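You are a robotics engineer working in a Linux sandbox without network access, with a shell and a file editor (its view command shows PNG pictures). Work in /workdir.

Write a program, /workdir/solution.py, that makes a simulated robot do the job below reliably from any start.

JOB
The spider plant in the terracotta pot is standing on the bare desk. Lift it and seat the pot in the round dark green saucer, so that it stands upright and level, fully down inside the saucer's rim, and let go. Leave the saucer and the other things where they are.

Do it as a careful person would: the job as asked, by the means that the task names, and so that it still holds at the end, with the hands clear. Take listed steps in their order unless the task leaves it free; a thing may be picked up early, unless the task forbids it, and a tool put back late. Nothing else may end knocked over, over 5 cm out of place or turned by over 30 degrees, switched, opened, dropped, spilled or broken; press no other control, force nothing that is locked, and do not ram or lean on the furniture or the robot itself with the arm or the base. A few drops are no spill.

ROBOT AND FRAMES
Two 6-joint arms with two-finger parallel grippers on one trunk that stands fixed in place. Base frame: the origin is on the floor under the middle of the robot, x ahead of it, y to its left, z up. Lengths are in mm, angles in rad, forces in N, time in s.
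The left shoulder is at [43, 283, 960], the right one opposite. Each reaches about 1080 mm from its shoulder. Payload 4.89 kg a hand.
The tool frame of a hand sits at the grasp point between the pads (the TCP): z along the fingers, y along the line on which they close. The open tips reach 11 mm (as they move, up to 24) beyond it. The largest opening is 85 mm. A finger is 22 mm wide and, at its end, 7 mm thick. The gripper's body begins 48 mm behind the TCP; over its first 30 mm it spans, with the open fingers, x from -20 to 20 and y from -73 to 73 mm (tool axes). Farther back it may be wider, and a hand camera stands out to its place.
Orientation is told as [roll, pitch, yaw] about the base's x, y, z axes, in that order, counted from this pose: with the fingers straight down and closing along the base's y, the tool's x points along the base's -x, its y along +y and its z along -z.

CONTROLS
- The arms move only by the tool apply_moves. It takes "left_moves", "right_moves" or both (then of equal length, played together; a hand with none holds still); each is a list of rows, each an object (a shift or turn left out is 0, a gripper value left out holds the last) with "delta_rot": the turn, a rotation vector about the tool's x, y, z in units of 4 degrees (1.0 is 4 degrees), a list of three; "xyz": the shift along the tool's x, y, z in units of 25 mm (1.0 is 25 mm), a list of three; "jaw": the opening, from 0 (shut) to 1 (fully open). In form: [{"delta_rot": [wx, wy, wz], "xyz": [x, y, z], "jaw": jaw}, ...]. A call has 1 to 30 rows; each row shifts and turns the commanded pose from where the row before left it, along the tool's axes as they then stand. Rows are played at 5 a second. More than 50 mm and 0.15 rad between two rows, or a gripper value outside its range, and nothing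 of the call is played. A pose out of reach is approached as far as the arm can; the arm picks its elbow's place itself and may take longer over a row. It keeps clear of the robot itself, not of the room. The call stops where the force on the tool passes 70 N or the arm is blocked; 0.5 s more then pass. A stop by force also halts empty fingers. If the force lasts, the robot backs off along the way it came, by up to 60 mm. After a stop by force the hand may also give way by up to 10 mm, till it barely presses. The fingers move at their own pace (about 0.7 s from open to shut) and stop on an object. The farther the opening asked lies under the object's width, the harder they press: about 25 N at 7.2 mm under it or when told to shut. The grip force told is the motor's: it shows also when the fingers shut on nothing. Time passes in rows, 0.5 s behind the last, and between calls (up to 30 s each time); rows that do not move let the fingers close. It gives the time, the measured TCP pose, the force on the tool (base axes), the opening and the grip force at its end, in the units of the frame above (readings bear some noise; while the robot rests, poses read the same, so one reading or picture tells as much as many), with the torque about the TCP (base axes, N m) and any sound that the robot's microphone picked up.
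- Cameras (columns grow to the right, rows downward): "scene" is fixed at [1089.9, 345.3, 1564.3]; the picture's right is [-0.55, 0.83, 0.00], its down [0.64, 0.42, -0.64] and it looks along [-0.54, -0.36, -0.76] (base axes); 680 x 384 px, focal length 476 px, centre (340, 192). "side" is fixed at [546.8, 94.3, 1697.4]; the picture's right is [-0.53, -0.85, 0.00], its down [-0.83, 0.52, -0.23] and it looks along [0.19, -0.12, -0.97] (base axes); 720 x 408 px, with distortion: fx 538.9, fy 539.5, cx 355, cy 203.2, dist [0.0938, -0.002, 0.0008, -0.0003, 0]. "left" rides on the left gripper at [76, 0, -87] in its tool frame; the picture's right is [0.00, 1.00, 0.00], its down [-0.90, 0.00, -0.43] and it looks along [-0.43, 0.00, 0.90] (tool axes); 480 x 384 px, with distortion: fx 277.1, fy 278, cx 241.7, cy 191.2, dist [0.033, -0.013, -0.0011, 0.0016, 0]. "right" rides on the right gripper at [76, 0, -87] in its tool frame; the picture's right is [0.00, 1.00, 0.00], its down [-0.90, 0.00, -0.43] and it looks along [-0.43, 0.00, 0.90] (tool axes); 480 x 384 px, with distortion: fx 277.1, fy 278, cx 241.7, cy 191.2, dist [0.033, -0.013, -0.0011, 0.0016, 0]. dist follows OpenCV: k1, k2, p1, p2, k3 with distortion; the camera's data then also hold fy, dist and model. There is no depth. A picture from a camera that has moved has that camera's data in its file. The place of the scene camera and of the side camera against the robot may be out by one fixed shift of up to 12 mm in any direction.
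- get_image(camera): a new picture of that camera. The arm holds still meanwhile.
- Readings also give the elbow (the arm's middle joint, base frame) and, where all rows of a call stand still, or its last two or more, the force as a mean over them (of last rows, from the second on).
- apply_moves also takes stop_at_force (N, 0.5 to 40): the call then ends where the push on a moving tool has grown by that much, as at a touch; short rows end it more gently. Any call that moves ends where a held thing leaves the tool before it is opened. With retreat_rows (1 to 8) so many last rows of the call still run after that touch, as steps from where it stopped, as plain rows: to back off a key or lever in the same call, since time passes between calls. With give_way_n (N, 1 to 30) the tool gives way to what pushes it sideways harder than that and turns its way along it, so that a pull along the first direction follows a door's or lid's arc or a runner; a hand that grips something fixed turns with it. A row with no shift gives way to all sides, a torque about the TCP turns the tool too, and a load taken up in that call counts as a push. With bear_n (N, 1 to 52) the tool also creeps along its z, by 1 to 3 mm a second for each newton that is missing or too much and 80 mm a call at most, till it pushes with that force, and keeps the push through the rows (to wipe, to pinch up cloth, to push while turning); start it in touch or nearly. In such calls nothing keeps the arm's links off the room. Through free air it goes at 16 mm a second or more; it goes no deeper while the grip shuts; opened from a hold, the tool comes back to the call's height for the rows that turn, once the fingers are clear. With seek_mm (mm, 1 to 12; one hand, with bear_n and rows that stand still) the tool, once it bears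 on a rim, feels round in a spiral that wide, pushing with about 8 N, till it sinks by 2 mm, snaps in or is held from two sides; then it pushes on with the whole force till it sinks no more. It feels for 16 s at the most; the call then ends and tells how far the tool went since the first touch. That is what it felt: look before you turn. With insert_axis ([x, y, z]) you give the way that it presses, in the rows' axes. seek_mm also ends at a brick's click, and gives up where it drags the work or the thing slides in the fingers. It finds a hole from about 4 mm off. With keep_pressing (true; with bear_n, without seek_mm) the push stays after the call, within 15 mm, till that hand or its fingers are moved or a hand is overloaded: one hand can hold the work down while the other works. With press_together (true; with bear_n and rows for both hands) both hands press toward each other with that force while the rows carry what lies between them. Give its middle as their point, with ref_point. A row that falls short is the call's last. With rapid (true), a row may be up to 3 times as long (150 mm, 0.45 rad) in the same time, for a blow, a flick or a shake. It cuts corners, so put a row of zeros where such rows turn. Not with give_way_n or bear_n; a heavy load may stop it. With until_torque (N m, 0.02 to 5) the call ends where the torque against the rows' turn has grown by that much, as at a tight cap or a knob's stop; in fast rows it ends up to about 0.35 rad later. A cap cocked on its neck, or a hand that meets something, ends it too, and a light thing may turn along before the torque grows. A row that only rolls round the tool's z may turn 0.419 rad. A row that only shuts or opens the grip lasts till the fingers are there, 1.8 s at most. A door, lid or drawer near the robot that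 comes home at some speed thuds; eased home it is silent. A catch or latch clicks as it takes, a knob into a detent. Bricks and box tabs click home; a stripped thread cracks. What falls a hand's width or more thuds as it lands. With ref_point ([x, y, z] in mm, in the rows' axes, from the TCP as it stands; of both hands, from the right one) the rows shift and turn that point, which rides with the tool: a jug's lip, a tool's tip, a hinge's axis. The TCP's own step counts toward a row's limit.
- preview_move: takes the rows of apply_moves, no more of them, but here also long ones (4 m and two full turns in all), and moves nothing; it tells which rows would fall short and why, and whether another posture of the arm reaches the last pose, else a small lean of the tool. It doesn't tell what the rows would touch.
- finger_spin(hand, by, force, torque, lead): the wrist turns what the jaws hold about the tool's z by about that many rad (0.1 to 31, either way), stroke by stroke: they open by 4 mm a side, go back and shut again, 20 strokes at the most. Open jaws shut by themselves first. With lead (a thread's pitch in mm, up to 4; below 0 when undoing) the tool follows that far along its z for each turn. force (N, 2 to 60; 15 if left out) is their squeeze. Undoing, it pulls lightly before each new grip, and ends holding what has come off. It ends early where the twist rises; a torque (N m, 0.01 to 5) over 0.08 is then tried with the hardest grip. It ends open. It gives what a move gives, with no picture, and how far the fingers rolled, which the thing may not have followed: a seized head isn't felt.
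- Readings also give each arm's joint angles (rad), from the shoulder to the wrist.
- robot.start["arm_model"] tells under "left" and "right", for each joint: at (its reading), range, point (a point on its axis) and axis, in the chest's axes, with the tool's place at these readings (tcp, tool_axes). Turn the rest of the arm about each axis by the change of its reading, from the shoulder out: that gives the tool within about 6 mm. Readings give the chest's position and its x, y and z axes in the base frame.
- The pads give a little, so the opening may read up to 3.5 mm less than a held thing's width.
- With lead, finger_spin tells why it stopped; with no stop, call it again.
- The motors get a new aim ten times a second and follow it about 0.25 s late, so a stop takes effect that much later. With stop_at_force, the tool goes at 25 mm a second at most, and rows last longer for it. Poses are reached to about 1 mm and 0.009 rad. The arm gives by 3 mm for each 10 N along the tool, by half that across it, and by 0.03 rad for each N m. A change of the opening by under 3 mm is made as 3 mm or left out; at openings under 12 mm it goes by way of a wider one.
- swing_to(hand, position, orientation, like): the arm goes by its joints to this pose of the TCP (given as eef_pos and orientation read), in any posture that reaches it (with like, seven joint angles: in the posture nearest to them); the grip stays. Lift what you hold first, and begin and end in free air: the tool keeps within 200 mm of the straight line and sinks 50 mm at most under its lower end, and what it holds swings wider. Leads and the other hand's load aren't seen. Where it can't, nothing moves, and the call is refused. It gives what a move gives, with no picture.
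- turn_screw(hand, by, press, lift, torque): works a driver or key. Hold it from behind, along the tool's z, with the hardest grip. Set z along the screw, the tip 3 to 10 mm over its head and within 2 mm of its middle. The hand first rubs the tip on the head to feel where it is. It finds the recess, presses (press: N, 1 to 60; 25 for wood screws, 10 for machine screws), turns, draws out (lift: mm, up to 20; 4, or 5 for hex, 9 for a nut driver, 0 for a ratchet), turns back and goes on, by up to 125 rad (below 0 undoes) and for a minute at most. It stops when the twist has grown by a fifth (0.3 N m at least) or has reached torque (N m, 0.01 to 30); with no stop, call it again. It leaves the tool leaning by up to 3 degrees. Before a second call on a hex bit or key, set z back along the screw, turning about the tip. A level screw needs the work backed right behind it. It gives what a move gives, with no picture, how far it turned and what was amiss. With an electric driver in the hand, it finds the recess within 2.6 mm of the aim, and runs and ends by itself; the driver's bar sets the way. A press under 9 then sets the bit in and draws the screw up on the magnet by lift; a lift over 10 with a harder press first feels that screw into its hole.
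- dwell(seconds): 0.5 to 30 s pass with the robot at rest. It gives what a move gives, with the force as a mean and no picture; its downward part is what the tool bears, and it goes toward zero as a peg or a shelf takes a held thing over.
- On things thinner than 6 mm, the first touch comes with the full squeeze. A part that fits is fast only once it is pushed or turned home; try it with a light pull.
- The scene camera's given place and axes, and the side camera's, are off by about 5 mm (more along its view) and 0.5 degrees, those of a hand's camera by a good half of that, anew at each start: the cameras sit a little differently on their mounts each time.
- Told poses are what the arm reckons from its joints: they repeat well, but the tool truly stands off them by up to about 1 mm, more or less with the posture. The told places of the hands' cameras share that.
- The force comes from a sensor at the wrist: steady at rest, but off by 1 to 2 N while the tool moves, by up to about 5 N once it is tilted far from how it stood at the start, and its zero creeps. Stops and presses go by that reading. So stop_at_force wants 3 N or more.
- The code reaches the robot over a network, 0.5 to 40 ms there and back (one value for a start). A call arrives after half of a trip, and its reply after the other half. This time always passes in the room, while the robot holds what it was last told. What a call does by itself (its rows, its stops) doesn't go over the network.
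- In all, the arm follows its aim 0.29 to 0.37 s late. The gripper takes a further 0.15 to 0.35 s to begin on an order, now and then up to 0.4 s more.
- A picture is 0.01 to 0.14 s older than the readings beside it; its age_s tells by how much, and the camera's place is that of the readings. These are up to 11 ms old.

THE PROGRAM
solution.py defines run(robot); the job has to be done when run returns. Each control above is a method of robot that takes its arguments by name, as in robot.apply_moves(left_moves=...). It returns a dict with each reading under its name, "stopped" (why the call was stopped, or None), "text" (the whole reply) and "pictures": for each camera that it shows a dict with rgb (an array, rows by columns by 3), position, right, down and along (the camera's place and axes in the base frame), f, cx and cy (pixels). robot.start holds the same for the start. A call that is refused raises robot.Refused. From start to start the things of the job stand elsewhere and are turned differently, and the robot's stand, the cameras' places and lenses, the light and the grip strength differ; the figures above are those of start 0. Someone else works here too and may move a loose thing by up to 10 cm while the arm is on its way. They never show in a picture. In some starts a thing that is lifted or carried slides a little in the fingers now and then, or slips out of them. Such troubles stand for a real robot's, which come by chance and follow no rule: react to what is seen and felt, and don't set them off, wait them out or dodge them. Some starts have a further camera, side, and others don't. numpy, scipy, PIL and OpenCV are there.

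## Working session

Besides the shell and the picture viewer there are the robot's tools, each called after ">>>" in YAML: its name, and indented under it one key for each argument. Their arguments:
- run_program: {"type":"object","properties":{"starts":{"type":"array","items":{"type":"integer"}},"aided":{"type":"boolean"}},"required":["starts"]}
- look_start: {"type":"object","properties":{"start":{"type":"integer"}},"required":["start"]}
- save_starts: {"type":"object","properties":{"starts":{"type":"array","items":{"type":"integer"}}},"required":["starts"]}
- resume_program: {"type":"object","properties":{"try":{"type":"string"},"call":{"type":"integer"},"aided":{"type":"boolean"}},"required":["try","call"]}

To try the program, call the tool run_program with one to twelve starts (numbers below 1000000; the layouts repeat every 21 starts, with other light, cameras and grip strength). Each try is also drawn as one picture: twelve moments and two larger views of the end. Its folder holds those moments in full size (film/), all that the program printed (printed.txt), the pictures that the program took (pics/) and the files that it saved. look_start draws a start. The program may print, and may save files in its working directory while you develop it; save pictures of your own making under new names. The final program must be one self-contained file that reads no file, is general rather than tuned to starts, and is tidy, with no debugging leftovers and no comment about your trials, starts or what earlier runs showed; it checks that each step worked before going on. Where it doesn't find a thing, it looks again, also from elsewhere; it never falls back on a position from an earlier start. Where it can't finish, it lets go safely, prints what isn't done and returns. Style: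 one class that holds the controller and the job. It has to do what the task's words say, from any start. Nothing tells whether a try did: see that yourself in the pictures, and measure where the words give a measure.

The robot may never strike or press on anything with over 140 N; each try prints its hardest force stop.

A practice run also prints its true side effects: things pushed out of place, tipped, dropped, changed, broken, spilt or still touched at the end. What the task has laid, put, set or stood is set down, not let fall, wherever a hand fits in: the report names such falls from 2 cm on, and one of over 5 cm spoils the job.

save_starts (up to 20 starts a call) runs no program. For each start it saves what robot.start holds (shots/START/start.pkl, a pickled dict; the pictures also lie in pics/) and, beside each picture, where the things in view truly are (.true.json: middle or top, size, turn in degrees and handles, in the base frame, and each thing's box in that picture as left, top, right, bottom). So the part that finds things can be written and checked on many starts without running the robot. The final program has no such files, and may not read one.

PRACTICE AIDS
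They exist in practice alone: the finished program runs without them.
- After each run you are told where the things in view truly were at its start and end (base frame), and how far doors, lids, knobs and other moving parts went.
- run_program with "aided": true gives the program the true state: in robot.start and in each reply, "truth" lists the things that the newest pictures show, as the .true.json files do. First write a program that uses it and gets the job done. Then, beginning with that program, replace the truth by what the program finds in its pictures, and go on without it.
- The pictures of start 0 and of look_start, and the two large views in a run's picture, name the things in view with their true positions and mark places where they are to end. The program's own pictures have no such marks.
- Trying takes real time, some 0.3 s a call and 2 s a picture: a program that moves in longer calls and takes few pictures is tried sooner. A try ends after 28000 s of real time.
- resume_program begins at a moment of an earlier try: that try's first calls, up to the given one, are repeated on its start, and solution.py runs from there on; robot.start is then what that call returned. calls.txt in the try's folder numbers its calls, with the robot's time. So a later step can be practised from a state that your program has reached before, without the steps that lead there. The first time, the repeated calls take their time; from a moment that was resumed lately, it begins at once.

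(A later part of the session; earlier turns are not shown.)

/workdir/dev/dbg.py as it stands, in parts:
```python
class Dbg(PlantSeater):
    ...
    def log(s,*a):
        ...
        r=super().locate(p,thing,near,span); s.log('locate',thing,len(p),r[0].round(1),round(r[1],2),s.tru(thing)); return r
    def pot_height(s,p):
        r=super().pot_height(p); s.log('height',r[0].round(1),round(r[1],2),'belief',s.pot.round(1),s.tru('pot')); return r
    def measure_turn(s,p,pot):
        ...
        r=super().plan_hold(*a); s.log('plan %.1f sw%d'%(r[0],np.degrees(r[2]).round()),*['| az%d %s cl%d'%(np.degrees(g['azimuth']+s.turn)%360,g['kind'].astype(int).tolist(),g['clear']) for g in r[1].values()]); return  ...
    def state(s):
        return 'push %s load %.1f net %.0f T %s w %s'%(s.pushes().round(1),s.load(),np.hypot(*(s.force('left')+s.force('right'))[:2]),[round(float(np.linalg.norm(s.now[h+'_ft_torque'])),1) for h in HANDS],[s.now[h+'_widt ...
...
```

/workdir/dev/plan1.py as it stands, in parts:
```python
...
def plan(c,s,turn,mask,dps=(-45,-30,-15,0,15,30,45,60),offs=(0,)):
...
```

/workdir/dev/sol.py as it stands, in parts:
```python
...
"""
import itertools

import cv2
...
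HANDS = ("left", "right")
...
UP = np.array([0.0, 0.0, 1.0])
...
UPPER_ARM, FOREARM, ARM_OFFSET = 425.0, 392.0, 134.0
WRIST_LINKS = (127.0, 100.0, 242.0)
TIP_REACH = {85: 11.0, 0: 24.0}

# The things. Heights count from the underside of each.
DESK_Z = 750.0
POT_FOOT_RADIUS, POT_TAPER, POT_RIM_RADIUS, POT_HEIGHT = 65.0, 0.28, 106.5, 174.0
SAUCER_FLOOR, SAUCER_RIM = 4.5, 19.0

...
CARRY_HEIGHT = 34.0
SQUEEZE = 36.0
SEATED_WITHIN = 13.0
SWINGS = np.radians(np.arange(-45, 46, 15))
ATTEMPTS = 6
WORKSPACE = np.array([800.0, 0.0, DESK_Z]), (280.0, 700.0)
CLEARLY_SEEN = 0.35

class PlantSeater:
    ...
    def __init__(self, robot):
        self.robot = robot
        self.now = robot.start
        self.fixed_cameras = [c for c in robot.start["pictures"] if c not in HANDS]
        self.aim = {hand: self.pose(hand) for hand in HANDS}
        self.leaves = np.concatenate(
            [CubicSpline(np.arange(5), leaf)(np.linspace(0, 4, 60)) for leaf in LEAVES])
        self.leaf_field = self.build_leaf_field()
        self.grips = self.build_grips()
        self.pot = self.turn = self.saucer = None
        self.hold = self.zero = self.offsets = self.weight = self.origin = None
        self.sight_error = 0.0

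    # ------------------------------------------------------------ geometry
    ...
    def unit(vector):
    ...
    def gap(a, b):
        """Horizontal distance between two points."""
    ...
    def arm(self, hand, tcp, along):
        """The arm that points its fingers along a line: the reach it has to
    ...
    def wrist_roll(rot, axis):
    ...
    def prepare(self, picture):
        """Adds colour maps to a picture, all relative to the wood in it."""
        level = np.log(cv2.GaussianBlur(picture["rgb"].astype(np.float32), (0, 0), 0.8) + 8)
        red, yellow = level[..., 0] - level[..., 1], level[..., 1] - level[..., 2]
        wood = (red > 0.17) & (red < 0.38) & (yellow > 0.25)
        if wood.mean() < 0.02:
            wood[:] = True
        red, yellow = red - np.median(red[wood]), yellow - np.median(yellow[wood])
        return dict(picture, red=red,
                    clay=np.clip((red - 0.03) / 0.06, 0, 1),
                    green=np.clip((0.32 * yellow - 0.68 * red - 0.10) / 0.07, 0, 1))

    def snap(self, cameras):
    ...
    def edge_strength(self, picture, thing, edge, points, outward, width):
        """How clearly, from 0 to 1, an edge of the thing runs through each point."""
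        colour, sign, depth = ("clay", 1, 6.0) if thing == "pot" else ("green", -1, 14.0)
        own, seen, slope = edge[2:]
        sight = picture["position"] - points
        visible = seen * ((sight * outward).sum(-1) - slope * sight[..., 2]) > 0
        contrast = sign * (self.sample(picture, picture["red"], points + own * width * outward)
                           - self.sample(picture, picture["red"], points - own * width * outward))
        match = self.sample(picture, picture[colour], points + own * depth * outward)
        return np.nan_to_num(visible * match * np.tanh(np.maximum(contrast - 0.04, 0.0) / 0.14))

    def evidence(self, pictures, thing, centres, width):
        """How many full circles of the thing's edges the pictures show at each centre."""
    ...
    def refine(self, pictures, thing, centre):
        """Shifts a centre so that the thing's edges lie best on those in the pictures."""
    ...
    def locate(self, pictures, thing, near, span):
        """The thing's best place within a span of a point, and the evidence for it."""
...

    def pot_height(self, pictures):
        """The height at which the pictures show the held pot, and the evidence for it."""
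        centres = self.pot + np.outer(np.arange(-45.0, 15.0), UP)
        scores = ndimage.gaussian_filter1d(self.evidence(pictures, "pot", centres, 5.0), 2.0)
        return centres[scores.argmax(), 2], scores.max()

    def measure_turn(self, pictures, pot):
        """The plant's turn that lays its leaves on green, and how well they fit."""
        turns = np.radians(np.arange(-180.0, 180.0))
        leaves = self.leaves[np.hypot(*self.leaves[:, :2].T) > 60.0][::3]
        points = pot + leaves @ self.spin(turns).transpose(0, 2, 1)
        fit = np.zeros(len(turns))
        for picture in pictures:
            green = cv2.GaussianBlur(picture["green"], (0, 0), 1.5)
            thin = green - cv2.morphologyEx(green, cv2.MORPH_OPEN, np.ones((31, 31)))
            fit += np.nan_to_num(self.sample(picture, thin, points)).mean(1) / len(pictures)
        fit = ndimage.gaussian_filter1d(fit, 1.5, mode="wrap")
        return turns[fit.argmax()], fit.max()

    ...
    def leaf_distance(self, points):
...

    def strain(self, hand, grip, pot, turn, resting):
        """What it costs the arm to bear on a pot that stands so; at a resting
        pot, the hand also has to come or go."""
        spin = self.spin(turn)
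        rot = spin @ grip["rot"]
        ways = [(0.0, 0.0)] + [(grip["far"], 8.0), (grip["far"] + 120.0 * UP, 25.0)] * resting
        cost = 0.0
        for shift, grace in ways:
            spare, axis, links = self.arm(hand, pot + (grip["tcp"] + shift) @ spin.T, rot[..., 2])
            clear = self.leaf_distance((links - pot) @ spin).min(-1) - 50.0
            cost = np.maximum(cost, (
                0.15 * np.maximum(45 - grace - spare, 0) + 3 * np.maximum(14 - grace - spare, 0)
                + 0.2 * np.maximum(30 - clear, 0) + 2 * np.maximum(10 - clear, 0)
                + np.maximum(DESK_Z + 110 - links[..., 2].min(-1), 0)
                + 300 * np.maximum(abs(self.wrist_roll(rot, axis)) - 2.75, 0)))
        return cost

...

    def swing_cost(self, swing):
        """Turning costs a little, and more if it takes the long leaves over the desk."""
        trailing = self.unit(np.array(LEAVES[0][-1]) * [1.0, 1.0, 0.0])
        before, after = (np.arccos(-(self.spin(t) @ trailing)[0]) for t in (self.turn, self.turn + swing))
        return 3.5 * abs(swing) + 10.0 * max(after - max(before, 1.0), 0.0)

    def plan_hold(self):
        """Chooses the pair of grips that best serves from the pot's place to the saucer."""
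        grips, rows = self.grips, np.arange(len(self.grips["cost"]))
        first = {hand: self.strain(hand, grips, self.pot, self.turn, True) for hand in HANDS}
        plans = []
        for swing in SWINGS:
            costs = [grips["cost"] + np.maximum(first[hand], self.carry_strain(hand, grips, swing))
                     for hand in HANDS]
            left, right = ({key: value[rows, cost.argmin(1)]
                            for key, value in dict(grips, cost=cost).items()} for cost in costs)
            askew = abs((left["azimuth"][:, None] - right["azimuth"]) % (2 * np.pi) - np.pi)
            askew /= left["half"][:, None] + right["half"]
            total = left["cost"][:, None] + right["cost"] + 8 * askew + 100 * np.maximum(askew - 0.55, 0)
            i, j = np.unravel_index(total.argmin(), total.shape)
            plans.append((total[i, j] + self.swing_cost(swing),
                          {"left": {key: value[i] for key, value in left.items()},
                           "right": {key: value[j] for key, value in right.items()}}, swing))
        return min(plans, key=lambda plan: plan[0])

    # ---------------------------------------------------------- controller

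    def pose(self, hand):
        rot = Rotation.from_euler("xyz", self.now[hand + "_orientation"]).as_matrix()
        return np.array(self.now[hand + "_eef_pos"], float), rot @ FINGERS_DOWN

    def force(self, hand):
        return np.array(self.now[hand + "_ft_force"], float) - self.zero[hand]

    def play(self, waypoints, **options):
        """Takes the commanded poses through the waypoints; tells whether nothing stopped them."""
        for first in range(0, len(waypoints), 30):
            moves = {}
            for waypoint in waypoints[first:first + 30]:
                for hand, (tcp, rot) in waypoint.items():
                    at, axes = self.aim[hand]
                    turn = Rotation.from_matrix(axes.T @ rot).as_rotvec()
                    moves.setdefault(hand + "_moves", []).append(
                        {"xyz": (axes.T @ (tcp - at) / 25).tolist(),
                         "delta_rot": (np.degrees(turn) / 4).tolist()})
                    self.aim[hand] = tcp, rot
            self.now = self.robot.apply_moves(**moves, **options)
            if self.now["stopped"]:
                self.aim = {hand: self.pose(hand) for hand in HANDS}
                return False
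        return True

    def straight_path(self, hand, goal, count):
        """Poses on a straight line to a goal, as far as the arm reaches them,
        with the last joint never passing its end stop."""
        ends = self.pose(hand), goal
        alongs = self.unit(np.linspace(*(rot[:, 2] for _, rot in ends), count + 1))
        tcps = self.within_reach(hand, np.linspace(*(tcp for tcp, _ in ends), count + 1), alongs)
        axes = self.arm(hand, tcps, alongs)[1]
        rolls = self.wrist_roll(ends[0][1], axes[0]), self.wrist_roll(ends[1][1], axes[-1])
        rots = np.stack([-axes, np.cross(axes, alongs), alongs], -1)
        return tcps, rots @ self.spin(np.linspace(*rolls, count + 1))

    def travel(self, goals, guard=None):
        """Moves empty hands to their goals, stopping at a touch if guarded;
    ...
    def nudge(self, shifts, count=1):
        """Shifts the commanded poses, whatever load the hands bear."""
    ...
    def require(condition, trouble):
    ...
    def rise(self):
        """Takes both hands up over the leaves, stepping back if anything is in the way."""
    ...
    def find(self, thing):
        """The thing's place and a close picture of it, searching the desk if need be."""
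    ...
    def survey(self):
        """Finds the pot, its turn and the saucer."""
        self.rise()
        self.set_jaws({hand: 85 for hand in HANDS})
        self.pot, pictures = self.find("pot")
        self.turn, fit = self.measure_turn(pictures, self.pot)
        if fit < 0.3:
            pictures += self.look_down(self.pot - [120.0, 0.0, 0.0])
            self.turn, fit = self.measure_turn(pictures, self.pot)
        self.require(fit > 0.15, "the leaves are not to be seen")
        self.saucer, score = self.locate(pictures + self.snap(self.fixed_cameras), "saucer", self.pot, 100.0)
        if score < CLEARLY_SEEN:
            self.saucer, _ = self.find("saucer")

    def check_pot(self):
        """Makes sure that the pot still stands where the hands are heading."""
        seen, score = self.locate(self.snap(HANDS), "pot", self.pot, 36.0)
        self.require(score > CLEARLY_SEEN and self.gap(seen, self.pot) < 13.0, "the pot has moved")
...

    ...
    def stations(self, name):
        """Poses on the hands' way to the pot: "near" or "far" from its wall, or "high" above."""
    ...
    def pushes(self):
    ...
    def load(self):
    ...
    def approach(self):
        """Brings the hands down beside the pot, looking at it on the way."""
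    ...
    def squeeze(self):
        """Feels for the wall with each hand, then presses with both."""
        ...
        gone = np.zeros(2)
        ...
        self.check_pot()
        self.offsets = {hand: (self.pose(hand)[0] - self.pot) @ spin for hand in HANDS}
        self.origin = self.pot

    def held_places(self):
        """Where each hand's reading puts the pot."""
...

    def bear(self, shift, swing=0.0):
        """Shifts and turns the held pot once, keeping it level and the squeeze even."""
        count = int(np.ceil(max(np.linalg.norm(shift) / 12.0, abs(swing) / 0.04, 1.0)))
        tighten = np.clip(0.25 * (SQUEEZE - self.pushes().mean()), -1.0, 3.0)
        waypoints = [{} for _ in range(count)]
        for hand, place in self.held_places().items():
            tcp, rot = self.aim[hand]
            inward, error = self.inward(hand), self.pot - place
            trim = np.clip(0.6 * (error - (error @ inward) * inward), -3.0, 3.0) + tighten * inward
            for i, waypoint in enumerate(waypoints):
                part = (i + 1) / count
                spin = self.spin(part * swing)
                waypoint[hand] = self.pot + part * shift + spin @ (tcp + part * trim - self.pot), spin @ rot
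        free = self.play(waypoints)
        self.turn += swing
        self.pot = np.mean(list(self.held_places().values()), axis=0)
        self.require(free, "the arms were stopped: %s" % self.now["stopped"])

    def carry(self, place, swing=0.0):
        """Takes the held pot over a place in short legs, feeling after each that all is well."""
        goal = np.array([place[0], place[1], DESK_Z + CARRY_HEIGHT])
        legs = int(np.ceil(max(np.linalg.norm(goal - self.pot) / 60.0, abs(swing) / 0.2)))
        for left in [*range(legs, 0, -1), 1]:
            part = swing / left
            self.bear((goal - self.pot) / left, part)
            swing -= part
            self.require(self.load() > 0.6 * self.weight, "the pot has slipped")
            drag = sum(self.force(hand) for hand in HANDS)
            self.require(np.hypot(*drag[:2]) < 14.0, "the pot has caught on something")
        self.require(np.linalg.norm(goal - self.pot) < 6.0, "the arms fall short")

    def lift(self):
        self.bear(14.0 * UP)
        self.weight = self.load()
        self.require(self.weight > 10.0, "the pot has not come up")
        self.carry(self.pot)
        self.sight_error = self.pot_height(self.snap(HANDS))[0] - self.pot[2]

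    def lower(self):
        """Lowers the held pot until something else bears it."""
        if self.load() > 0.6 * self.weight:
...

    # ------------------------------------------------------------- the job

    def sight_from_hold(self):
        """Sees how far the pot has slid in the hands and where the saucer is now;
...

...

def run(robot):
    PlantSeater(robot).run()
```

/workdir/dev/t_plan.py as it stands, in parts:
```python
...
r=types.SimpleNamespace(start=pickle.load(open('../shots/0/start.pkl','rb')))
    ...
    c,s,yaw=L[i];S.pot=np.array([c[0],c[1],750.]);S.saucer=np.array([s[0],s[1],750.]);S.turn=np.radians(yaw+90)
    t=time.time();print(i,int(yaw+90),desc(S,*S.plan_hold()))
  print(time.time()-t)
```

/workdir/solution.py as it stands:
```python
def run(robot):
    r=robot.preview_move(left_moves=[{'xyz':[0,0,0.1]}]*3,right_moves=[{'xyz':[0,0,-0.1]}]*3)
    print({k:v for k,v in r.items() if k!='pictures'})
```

>>> resume_program:
  try: "011_start4"
  call: 1

```text
start 4: the program ran to its end; ended at 4 s after 1 calls; force stops 0; side effects: none; picture: runs/013_start4/film.png
truly, at the start (base frame, mm): spider plant middle [901.0, 250.0, 846.0], turned -90.0 degrees; saucer top [858.0, -306.0, 754.0], turned 61.0 degrees; spider plant leaf one middle [696.0, 394.0, 942.0], turned to 0.1 degrees (shut -50.0, open 12.0); spider plant leaf two middle [703.0, 372.0, 883.0], turned to 0.3 degrees (shut -50.0, open 12.0); spider plant leaf three middle [735.0, 326.0, 887.0], turned to 0.3 degrees (shut -50.0, open 12.0); spider plant leaf seventeen middle [744.0, 196.0, 881.0], turned to 0.3 degrees (shut -50.0, open 12.0); spider plant leaf sixteen middle [758.0, 204.0, 886.0], turned to 0.3 degrees (shut -50.0, open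 12.0); long dead leaf middle [786.0, 311.0, 853.0], turned -90.0 degrees; spider plant leaf eighteen middle [758.0, 179.0, 891.0], turned to 0.3 degrees (shut -50.0, open 12.0); spider plant leaf nine middle [819.0, 275.0, 985.0], turned to 0.2 degrees (shut -50.0, open 12.0); spider plant leaf six middle [738.0, 359.0, 881.0], turned to 0.2 degrees (shut -50.0, open 12.0); spider plant leaf five middle [726.0, 377.0, 878.0], turned to 0.2 degrees (shut -50.0, open 12.0); spider plant leaf eight middle [816.0, 287.0, 971.0], turned to 0.4 degrees (shut -50.0, open 12.0); spider plant leaf four middle [734.0, 366.0, 876.0], turned to 0.3 degrees (shut -50.0, open 12.0); thin dead leaf middle [796.0, 220.0, 871.0], turned -90.0 degrees; withered leaf end middle [766.0, 290.0, 868.0], turned to -0.0 degrees (shut -60.0, open 60.0)
truly, at the end (base frame, mm): spider plant middle [901.0, 250.0, 846.0], turned -90.0 degrees; saucer top [858.0, -306.0, 754.0], turned 61.0 degrees; spider plant leaf one middle [696.0, 394.0, 942.0], turned to 0.1 degrees (shut -50.0, open 12.0); spider plant leaf two middle [703.0, 372.0, 883.0], turned to 0.3 degrees (shut -50.0, open 12.0); spider plant leaf three middle [735.0, 326.0, 887.0], turned to 0.3 degrees (shut -50.0, open 12.0); spider plant leaf nine middle [819.0, 275.0, 985.0], turned to 0.2 degrees (shut -50.0, open 12.0); spider plant leaf eight middle [816.0, 287.0, 971.0], turned to 0.4 degrees (shut -50.0, open 12.0); spider plant leaf seventeen middle [744.0, 196.0, 881.0], turned to 0.3 degrees (shut -50.0, open 12.0); long dead leaf middle [786.0, 311.0, 853.0], turned -90.0 degrees; spider plant leaf sixteen middle [758.0, 204.0, 886.0], turned to 0.3 degrees (shut -50.0, open 12.0); spider plant leaf eighteen middle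 [758.0, 179.0, 891.0], turned to 0.3 degrees (shut -50.0, open 12.0); spider plant leaf six middle [738.0, 359.0, 881.0], turned to 0.2 degrees (shut -50.0, open 12.0); spider plant leaf five middle [726.0, 377.0, 878.0], turned to 0.2 degrees (shut -50.0, open 12.0); thin dead leaf middle [796.0, 220.0, 871.0], turned -90.0 degrees; spider plant leaf four middle [734.0, 366.0, 876.0], turned to 0.3 degrees (shut -50.0, open 12.0); spider plant leaf fifteen middle [801.0, 158.0, 930.0], turned to 0.3 degrees (shut -50.0, open 12.0)
truly, parts that move: spider plant leaf one turns from -50 (shut) to 12 (open) degrees: 0.1 at the start, 0.1 to 0.1 on the way, 0.1 at the end; spider plant leaf two turns from -50 (shut) to 12 (open) degrees: 0.3 at the start, 0.3 to 0.3 on the way, 0.3 at the end; spider plant leaf three turns from -50 (shut) to 12 (open) degrees: 0.3 at the start, 0.3 to 0.3 on the way, 0.3 at the end; spider plant leaf seventeen turns from -50 (shut) to 12 (open) degrees: 0.3 at the start, 0.3 to 0.3 on the way, 0.3 at the end; spider plant leaf sixteen turns from -50 (shut) to 12 (open) degrees: 0.3 at the start, 0.3 to 0.3 on the way, 0.3 at the end; spider plant leaf eighteen turns from -50 (shut) to 12 (open) degrees: 0.3 at the start, 0.3 to 0.3 on the way, 0.3 at the end; spider plant leaf nine turns from -50 (shut) to 12 (open) degrees: 0.2 at the start, 0.2 to 0.2 on the way, 0.2 at the end; spider plant leaf six turns from -50 (shut) to 12 (open) degrees: 0.2 at the start, 0.2 to 0.2 on the way, 0.2 at the end
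{'stopped': None, 'text': 'every row is in reach', 'every row is in reach': ''}
```

```bash
cd /workdir/dev; cp sol.py sol_v1.py; cat > ed.py <<'E'
import re
s=open('sol.py').read()
def rep(a,b):
    global s
    assert s.count(a)==1,(s.count(a),a)
    s=s.replace(a,b)
def block(start,end,new):
    global s
    i=s.index(start);j=s.index(end,i)
    s=s[:i]+new+s[j:]
rep("import itertools\n","import contextlib\nimport itertools\n")
rep('''        return dict(picture, red=red,
                    clay=np.clip((red - 0.03) / 0.06, 0, 1),
                    green=np.clip((0.32 * yellow - 0.68 * red - 0.10) / 0.07, 0, 1))
''','''        green = np.clip((0.32 * yellow - 0.68 * red - 0.10) / 0.07, 0, 1)
        glaze = green * np.clip((0.42 - yellow) / 0.12, 0, 1) * np.clip((-0.10 - red) / 0.10, 0, 1)
        return dict(picture, red=red, green=green, glaze=glaze,
                    clay=np.clip((red - 0.03) / 0.06, 0, 1))
''')
rep('("green", -1, 14.0)','("glaze", -1, 14.0)')
block("    def pot_height(","    def measure_turn(",'''    def locate_held(self, pictures):
        """The place at which the pictures show the held pot, and the evidence for it."""
        centres = self.pot + np.outer(np.arange(-45.0, 25.0), UP)
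        scores = ndimage.gaussian_filter1d(self.evidence(pictures, "pot", centres, 5.0), 2.0)
        return self.refine(pictures, "pot", centres[scores.argmax()]), scores.max()

''')
block("    def strain(","    def swing_cost(",'''    def strain(self, hand, grip, goal, swing):
        """The worst that an arm meets with a grip while the pot goes to a goal and
        turns by swing, the hand's way to and from the pot included."""
        beside = [(grip["far"], 8.0), (grip["far"] + 120.0 * UP, 25.0)]
        stages = [(0.0, 0.0, 0.0)]
        if not self.weight:
            stages += [(0.0, *way) for way in beside + [(0.0, 0.0)]]
        stages += [(part, 20.0 * UP, 0.0) for part in (0.25, 0.5, 0.75, 1.0)]
        stages += [(1.0, *way) for way in beside]
        journey = (goal - self.pot) * [1.0, 1.0, 0.0]
        costs, rolls = [], []
        for part, shift, grace in stages:
            pot, spin = self.pot + part * journey, self.spin(self.turn + part * swing)
            rot = spin @ grip["rot"]
            spare, axis, links = self.arm(hand, pot + (grip["tcp"] + shift) @ spin.T, rot[..., 2])
            clear = self.leaf_distance((links - pot) @ spin).min(-1) - 50.0
            rolls.append(self.wrist_roll(rot, axis))
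            costs.append(0.15 * np.maximum(45 - grace - spare, 0) + 3 * np.maximum(14 - grace - spare, 0)
                         + 0.2 * np.maximum(30 - clear, 0) + 2 * np.maximum(10 - clear, 0)
                         + np.maximum(DESK_Z + 110 - links[..., 2].min(-1), 0))
        overturn = np.maximum(abs(np.unwrap(rolls, axis=0)) - ROLL_LIMIT, 0)
        return (np.array(costs) + 300 * overturn)[1:].max(0)

''')
block("    def plan_hold(","    # ---------------------------------------------------------- controller",'''    def plan_hold(self, goal):
        """Chooses the pair of grips that best serves from the pot's place to a goal."""
        grips, rows = self.grips, np.arange(len(self.grips["cost"]))
        plans = []
        for swing in SWINGS:
            costs = [grips["cost"] + self.strain(hand, grips, goal, swing) for hand in HANDS]
            left, right = ({key: value[rows, cost.argmin(1)]
                            for key, value in dict(grips, cost=cost).items()} for cost in costs)
            askew = abs((left["azimuth"][:, None] - right["azimuth"]) % (2 * np.pi) - np.pi)
            askew /= left["half"][:, None] + right["half"]
            total = left["cost"][:, None] + right["cost"] + 8 * askew + 100 * np.maximum(askew - 0.55, 0)
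            i, j = np.unravel_index(total.argmin(), total.shape)
            plans.append((total[i, j] + self.swing_cost(swing),
                          {"left": {key: value[i] for key, value in left.items()},
                           "right": {key: value[j] for key, value in right.items()}}, swing))
        return min(plans, key=lambda plan: plan[0])

    def plan_swing(self, goal):
        """The turn with which the present hold best reaches a goal, and its cost."""
        costs = [self.swing_cost(swing) + sum(self.strain(hand, grip, goal, swing)
                                              for hand, grip in self.hold.items()) for swing in SWINGS]
        return SWINGS[np.argmin(costs)], min(costs)

''')
rep("WRIST_LINKS = (127.0, 100.0, 242.0)\n","WRIST_LINKS = (127.0, 100.0, 242.0)\nROLL_LIMIT = 2.75\n")
block("    def play(","    def straight_path(",'''    def rows(self, waypoints):
        """The moves that take the commanded poses through the waypoints."""
        moves, poses = {}, dict(self.aim)
        for waypoint in waypoints:
            for hand, (tcp, rot) in waypoint.items():
                at, axes = poses[hand]
                turn = Rotation.from_matrix(axes.T @ rot).as_rotvec()
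                moves.setdefault(hand + "_moves", []).append(
                    {"xyz": (axes.T @ (tcp - at) / 25).tolist(),
                     "delta_rot": (np.degrees(turn) / 4).tolist()})
            poses.update(waypoint)
        return moves

    def play(self, waypoints, **options):
        """Moves through the waypoints; tells whether nothing stopped the hands."""
        for first in range(0, len(waypoints), 30):
            batch = waypoints[first:first + 30]
            self.now = self.robot.apply_moves(**self.rows(batch), **options)
            self.aim.update(batch[-1])
            if self.now["stopped"]:
                self.aim = {hand: self.pose(hand) for hand in HANDS}
                return False
        return True

''')
rep('''        self.saucer, score = self.locate(pictures + self.snap(self.fixed_cameras), "saucer", self.pot, 100.0)
        if score < CLEARLY_SEEN:
            self.saucer, _ = self.find("saucer")
''','''        if self.saucer is None or not self.over_saucer():
            self.saucer, _ = self.find("saucer")
''')
rep('''    def check_pot(self):''','''    def over_saucer(self):
        """Whether the pot is so near the saucer that its foot may be on it."""
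        return self.gap(self.pot, self.saucer) < POT_FOOT_RADIUS + SAUCER_RADIUS + 15.0

    def check_pot(self):''')
rep("SAUCER_FLOOR, SAUCER_RIM = 4.5, 19.0","SAUCER_RADIUS, SAUCER_FLOOR, SAUCER_RIM = 97.5, 4.5, 19.0")
rep('''        self.offsets = {hand: (self.pose(hand)[0] - self.pot) @ spin for hand in HANDS}
        self.origin = self.pot
''','''        self.note_hold()

    def note_hold(self):
        """Notes where the hands are against the pot."""
        self.offsets = {hand: (self.pose(hand)[0] - self.pot) @ self.spin(self.turn) for hand in HANDS}
''')
block("    def bear(","    # ------------------------------------------------------------- the job",'''    def bear(self, shift, swing=0.0):
        """Shifts and turns the held pot once, keeping it level and the squeeze even."""
        count = int(np.ceil(max(np.linalg.norm(shift) / 12.0, abs(swing) / 0.04, 1.0)))
        tighten = np.clip(0.25 * (SQUEEZE - self.pushes().mean()), -3.0, 3.0)
        waypoints = [{} for _ in range(count)]
        for hand, place in self.held_places().items():
            tcp, rot = self.aim[hand]
            inward, error = self.inward(hand), self.pot - place
            trim = np.clip(0.6 * (error - (error @ inward) * inward), -3.0, 3.0) + tighten * inward
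            for i, waypoint in enumerate(waypoints):
                part = (i + 1) / count
                spin = self.spin(part * swing)
                waypoint[hand] = self.pot + part * shift + spin @ (tcp + part * trim - self.pot), spin @ rot
        if count > 1:
            preview = self.robot.preview_move(**self.rows(waypoints))
            self.require("fall short" not in preview["text"], "the arms cannot carry the pot that way")
        meant = self.pot + shift
        free = self.play(waypoints)
        self.turn += swing
        self.pot = np.mean(list(self.held_places().values()), axis=0)
        if self.gap(self.pot, meant) > 12.0:
            self.aim, free = {hand: self.pose(hand) for hand in HANDS}, False
        self.require(free, "the arms were held up")

    def carry(self, place, swing=0.0):
        """Takes the held pot over a place in short legs, feeling after each that all is well."""
        goal = np.array([place[0], place[1], DESK_Z + CARRY_HEIGHT])
        legs = int(np.ceil(max(np.linalg.norm(goal - self.pot) / 60.0, abs(swing) / 0.2)))
        for left in [*range(legs, 0, -1), 1]:
            part = swing / left
            self.bear((goal - self.pot) / left, part)
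            swing -= part
            self.require(self.holding(), "the pot has slipped")
            drag = sum(self.force(hand) for hand in HANDS)
            self.require(np.hypot(*drag[:2]) < 14.0, "the pot has caught on something")

    def holding(self):
        return self.weight is not None and self.load() > 0.6 * self.weight

    def lift(self):
        self.level = False
        self.bear(14.0 * UP)
        self.require(self.load() > 10.0, "the pot has not come up")
        self.weight = self.load()
        self.carry(self.pot)
        self.watch_hold()

    def watch_hold(self):
        """Sees how the pot has slid in the hands and makes up for it; gives the pictures."""
        pictures = self.snap(HANDS)
        seen, score = self.locate_held(pictures)
        slid = np.linalg.norm(seen - self.pot)
        self.require(score > 0.25 and slid < 25.0, "the pot has slipped")
        self.pot = seen
        self.note_hold()
        if abs(DESK_Z + CARRY_HEIGHT - seen[2]) > 5.0:
            self.carry(self.pot)
        return pictures

    def lower(self):
        """Lowers the held pot until something else bears it, and notes whether
        it came all the way down before it touched."""
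        self.bear(min(DESK_Z + SAUCER_RIM + 5.0 - self.pot[2], 0.0) * UP)
        touch = self.pot[2]
        for _ in range(25):
            if self.load() < 2.0:
                self.level = touch < DESK_Z + (SAUCER_FLOOR + SAUCER_RIM) / 2
                return
            free = self.load() > 0.8 * self.weight
            self.bear(-np.clip(0.12 * self.load(), 1.0, 3.0) * UP)
            if free:
                touch = self.pot[2]

    def release(self):
        """Takes the hands off the pot's wall and back from it."""
        self.nudge({hand: -(4.0 + 0.3 * max(push, 0.0)) * self.inward(hand)
                    for hand, push in zip(HANDS, self.pushes())}, count=6)
        self.zero = self.offsets = self.weight = None
        for name in ("near", "far"):
            self.travel(self.stations(name), guard=10.0)

''')
block("    def sight_from_hold(","def run(robot)",'''    def watch_saucer(self):
        """Sees where the saucer is now; tells whether the hands' own cameras see it."""
        seen, score = self.locate(self.watch_hold(), "saucer", self.saucer, 130.0)
        if score > SEEN:
            self.saucer = seen if self.gap(seen, self.saucer) > 12.0 else (seen + self.saucer) / 2
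            return True
        seen, score = max((self.locate([picture], "saucer", self.saucer, 150.0)
                           for picture in self.snap(self.fixed_cameras)), key=lambda found: found[1])
        if score > SEEN and self.gap(seen, self.saucer) > 30.0:
            self.saucer = seen
        return False

    def bring_over_saucer(self):
        """Carries the pot until the pictures show it right over the saucer."""
        distance = self.gap(self.pot, self.saucer)
        if distance > BESIDE + 60.0:
            part = 1.0 - BESIDE / distance
            self.carry(self.pot + part * (self.saucer - self.pot), part * self.plan_swing(self.saucer)[0])
        for _ in range(6):
            if self.watch_saucer() and self.gap(self.pot, self.saucer) < 4.0:
                return
            swing, cost = self.plan_swing(self.saucer)
            self.require(cost < 60.0, "the saucer is out of this hold's reach")
            self.carry(self.saucer, swing)
        self.require(False, "the pot does not come over the saucer")

    def spot_beside(self):
        """A spot of bare desk beside the saucer, on the way that the pot came."""
        return self.saucer + BESIDE * self.unit(self.origin - self.saucer)

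    def set_aside(self):
        if self.over_saucer():
            self.carry(self.spot_beside(), self.plan_swing(self.spot_beside())[0])

    def seated(self):
        """Whether the hands' cameras show the pot in the middle of the saucer."""
        pictures = self.snap(HANDS)
        floor = np.array([*self.pot[:2], DESK_Z + SAUCER_FLOOR])
        pot, pot_score = self.locate(pictures, "pot", floor, 35.0)
        saucer, saucer_score = self.locate(pictures, "saucer", self.saucer, 35.0)
        return pot_score > CLEARLY_SEEN and saucer_score > 0.2 and self.gap(pot, saucer) < SEATED_WITHIN

    def attempt(self, last):
        """Goes through the job once. A pot that may lean on the saucer's rim would
        keep its tilt in the hands, so it is only lifted, to be stood on the desk."""
        self.survey()
        leaning = self.over_saucer() and not (self.level or last)
        _, self.hold, _ = self.plan_hold(self.spot_beside() if leaning else self.saucer)
        self.approach()
        self.squeeze()
        if not self.over_saucer():
            self.origin = self.pot
        self.lift()
        self.require(not leaning, "the pot has to be stood upright first")
        self.bring_over_saucer()
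        self.lower()
        self.release()
        self.require(self.level and self.seated(), "the pot does not sit in the saucer")

    def let_go(self):
        """Sets a held pot down on bare desk and takes the hands away."""
        for step in (self.set_aside, self.lower):
            if self.holding():
                with contextlib.suppress(*self.troubles):
                    step()
        with contextlib.suppress(*self.troubles):
            if self.zero:
                self.release()
            elif self.hold and self.pose("left")[0][2] < DESK_Z + POT_HEIGHT:
                self.travel(self.stations("far"), guard=10.0)
            self.rise()
        self.hold = self.zero = self.weight = None

    def run(self):
        for number in range(1, ATTEMPTS + 1):
            try:
                self.attempt(last=number == ATTEMPTS)
                self.rise()
                print("The pot sits in the saucer.")
                return
            except self.troubles as trouble:
                print("Attempt %d: %s." % (number, trouble))
                self.let_go()
        print("Not done: the pot does not sit in the saucer.")


''')
rep('''        self.pot = self.turn = self.saucer = None
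        self.hold = self.zero = self.offsets = self.weight = self.origin = None
        self.sight_error = 0.0
''','''        self.troubles = RuntimeError, robot.Refused
        self.pot = self.turn = self.saucer = self.origin = None
        self.hold = self.zero = self.offsets = self.weight = None
        self.level = True
''')
rep("CLEARLY_SEEN = 0.35","SEEN, CLEARLY_SEEN = 0.27, 0.35")
rep("SQUEEZE = 36.0\n","BESIDE = 200.0\nSQUEEZE = 36.0\n")
rep("ATTEMPTS = 6","ATTEMPTS = 8")
open('sol.py','w').write(s)
d=open('dbg.py').read()
d=d.replace("def pot_height(s,p):\n        r=super().pot_height(p)","def locate_held(s,p):\n        r=super().locate_held(p)")
d=d.replace("    def state(s)","    def plan_swing(s,g):\n        r=super().plan_swing(g); s.log('swing',np.degrees(r[0]).round(),round(r[1],1)); return r\n    def state(s)")
open('dbg.py','w').write(d)
t=open('t_plan.py').read().replace("S.plan_hold()","S.plan_hold(S.saucer)").replace("'rb')))","'rb')),Refused=KeyError)")
open('t_plan.py','w').write(t)
E
python3 ed.py && (python3 t_vis.py > vis.txt & python3 t_plan.py; wait; cat vis.txt)
```

```text
2.0860435962677 (120, 252)
0 0 0.5 sw0 | az87 [25, 0, 85, 0, 75] cl55 sp88,154 c0.2 | az267 [25, 0, 85, 0, 75] cl24 sp89,199 c0.2 
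1 0 0.5 sw0 | az81 [35, 0, 85, 0, 75] cl53 sp100,194 c0.2 | az261 [25, 0, 85, 0, 75] cl25 sp130,318 c0.2 
2 11 0.5 sw0 | az92 [25, 0, 85, 0, 75] cl53 sp161,155 c0.2 | az272 [25, 0, 85, 0, 75] cl25 sp104,142 c0.2 
3 -8 0.5 sw0 | az88 [35, 0, 85, 0, 75] cl39 sp94,138 c0.2 | az267 [25, 0, 85, 0, 75] cl32 sp55,177 c0.2 
4 0 3.3 sw0 | az90 [35, 15, 85, 0, 75] cl41 sp125,44 c1.1 | az258 [25, 0, 85, 0, 75] cl23 sp50,154 c0.3 
5 0 0.5 sw0 | az81 [35, 0, 85, 0, 75] cl53 sp99,56 c0.2 | az261 [25, 0, 85, 0, 75] cl25 sp129,215 c0.2 
6 16 0.9 sw0 | az93 [25, 0, 85, 0, 75] cl51 sp193,47 c0.2 | az274 [25, 0, 85, 0, 35] cl23 sp119,83 c0.7 
7 45 5.2 sw-30 | az129 [25, 0, 85, 0, 75] cl56 sp426,43 c0.4 | az306 [25, -15, 85, 0, 35] cl20 sp63,135 c2.5 
8 0 0.5 sw0 | az87 [25, 0, 85, 0, 75] cl55 sp88,94 c0.2 | az267 [25, 0, 85, 0, 75] cl24 sp89,178 c0.2 
9 18 0.9 sw0 | az96 [25, 0, 85, 0, 75] cl51 sp221,95 c0.2 | az276 [25, 0, 85, 0, 35] cl23 sp130,84 c0.7 
10 21 0.5 sw0 | az102 [25, 0, 85, 0, 75] cl53 sp276,181 c0.2 | az282 [25, 0, 85, 0, 75] cl25 sp91,111 c0.2 
11 35 2.7 sw0 | az116 [35, 0, 85, 0, 75] cl53 sp326,220 c0.2 | az296 [25, -15, 85, 0, 35] cl20 sp65,87 c2.5 
12 -2 1.2 sw0 | az88 [25, 15, 85, 0, 75] cl46 sp162,49 c1.0 | az268 [25, 0, 85, 0, 75] cl27 sp73,91 c0.2 
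13 74 7.3 sw0 | az77 [25, 15, 85, 0, 75] cl42 sp127,47 c1.0 | az253 [25, 0, 0, -90, 75] cl20 sp155,231 c5.5 
14 2 0.9 sw0 | az86 [35, 0, 85, 0, 35] cl56 sp79,105 c0.7 | az266 [25, 0, 85, 0, 75] cl25 sp47,187 c0.2 
15 37 14.8 sw-15 | az126 [25, 15, 85, 0, 75] cl46 sp346,15 c5.2 | az301 [25, -45, 0, 0, 75] cl23 sp45,140 c6.8 
16 0 0.5 sw0 | az81 [25, 0, 85, 0, 75] cl53 sp95,191 c0.2 | az261 [25, 0, 85, 0, 75] cl25 sp156,322 c0.2 
17 0 0.5 sw0 | az90 [25, 0, 85, 0, 75] cl53 sp71,86 c0.2 | az270 [25, 0, 85, 0, 75] cl27 sp49,106 c0.2 
18 88 5.8 sw0 | az88 [35, 0, 85, 0, 75] cl41 sp98,156 c0.2 | az268 [25, 0, 0, -90, 75] cl20 sp47,191 c5.5 
19 80 5.8 sw0 | az80 [25, 0, 85, 0, 75] cl41 sp146,53 c0.2 | az260 [25, 0, 0, -90, 75] cl20 sp225,216 c5.5 
20 0 0.5 sw0 | az81 [25, 0, 85, 0, 75] cl53 sp163,52 c0.2 | az261 [25, 0, 85, 0, 75] cl25 sp222,208 c0.2 
4.660084247589111
2.122617483139038 (120, 252)
('scene', 'pot') [10.4 16.1 24.9] [0.55 0.68 0.95] []
('scene', 'turn') [1. 2. 3.] [0.35 0.39 0.52] []
('scene', 'saucer') [ 8.9 18.6 25.5] [0.79 0.91 0.95] [[25.5, 0.95, 30.0]]
('side', 'pot') [ 8.4 11.9 16.6] [0.91 0.98 1.09] []
('side', 'turn') [1. 1. 1.] [0.37 0.47 0.54] []
('side', 'saucer') [ 7.7 11.8 14.9] [0.86 0.94 0.96] []
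0.518798828125
```

```bash
cd /workdir; cat dev/sol.py dev/dbg.py > solution.py; cat > dev/lg.py <<'E'
import sys,glob,re
for d in sorted(glob.glob(f'/workdir/runs/{sys.argv[1]}*')):
    print('==',d[14:]); L=open(d+'/log.txt').read().splitlines()
    for l in L:
        if re.search(sys.argv[2] if len(sys.argv)>2 else r'plan|TROUBLE|FAILED',l): print(l[:140])
    if len(sys.argv)<3: print(*[l[:110] for l in L[-2:]],sep='\n')
E
```

```text
(no output)
```

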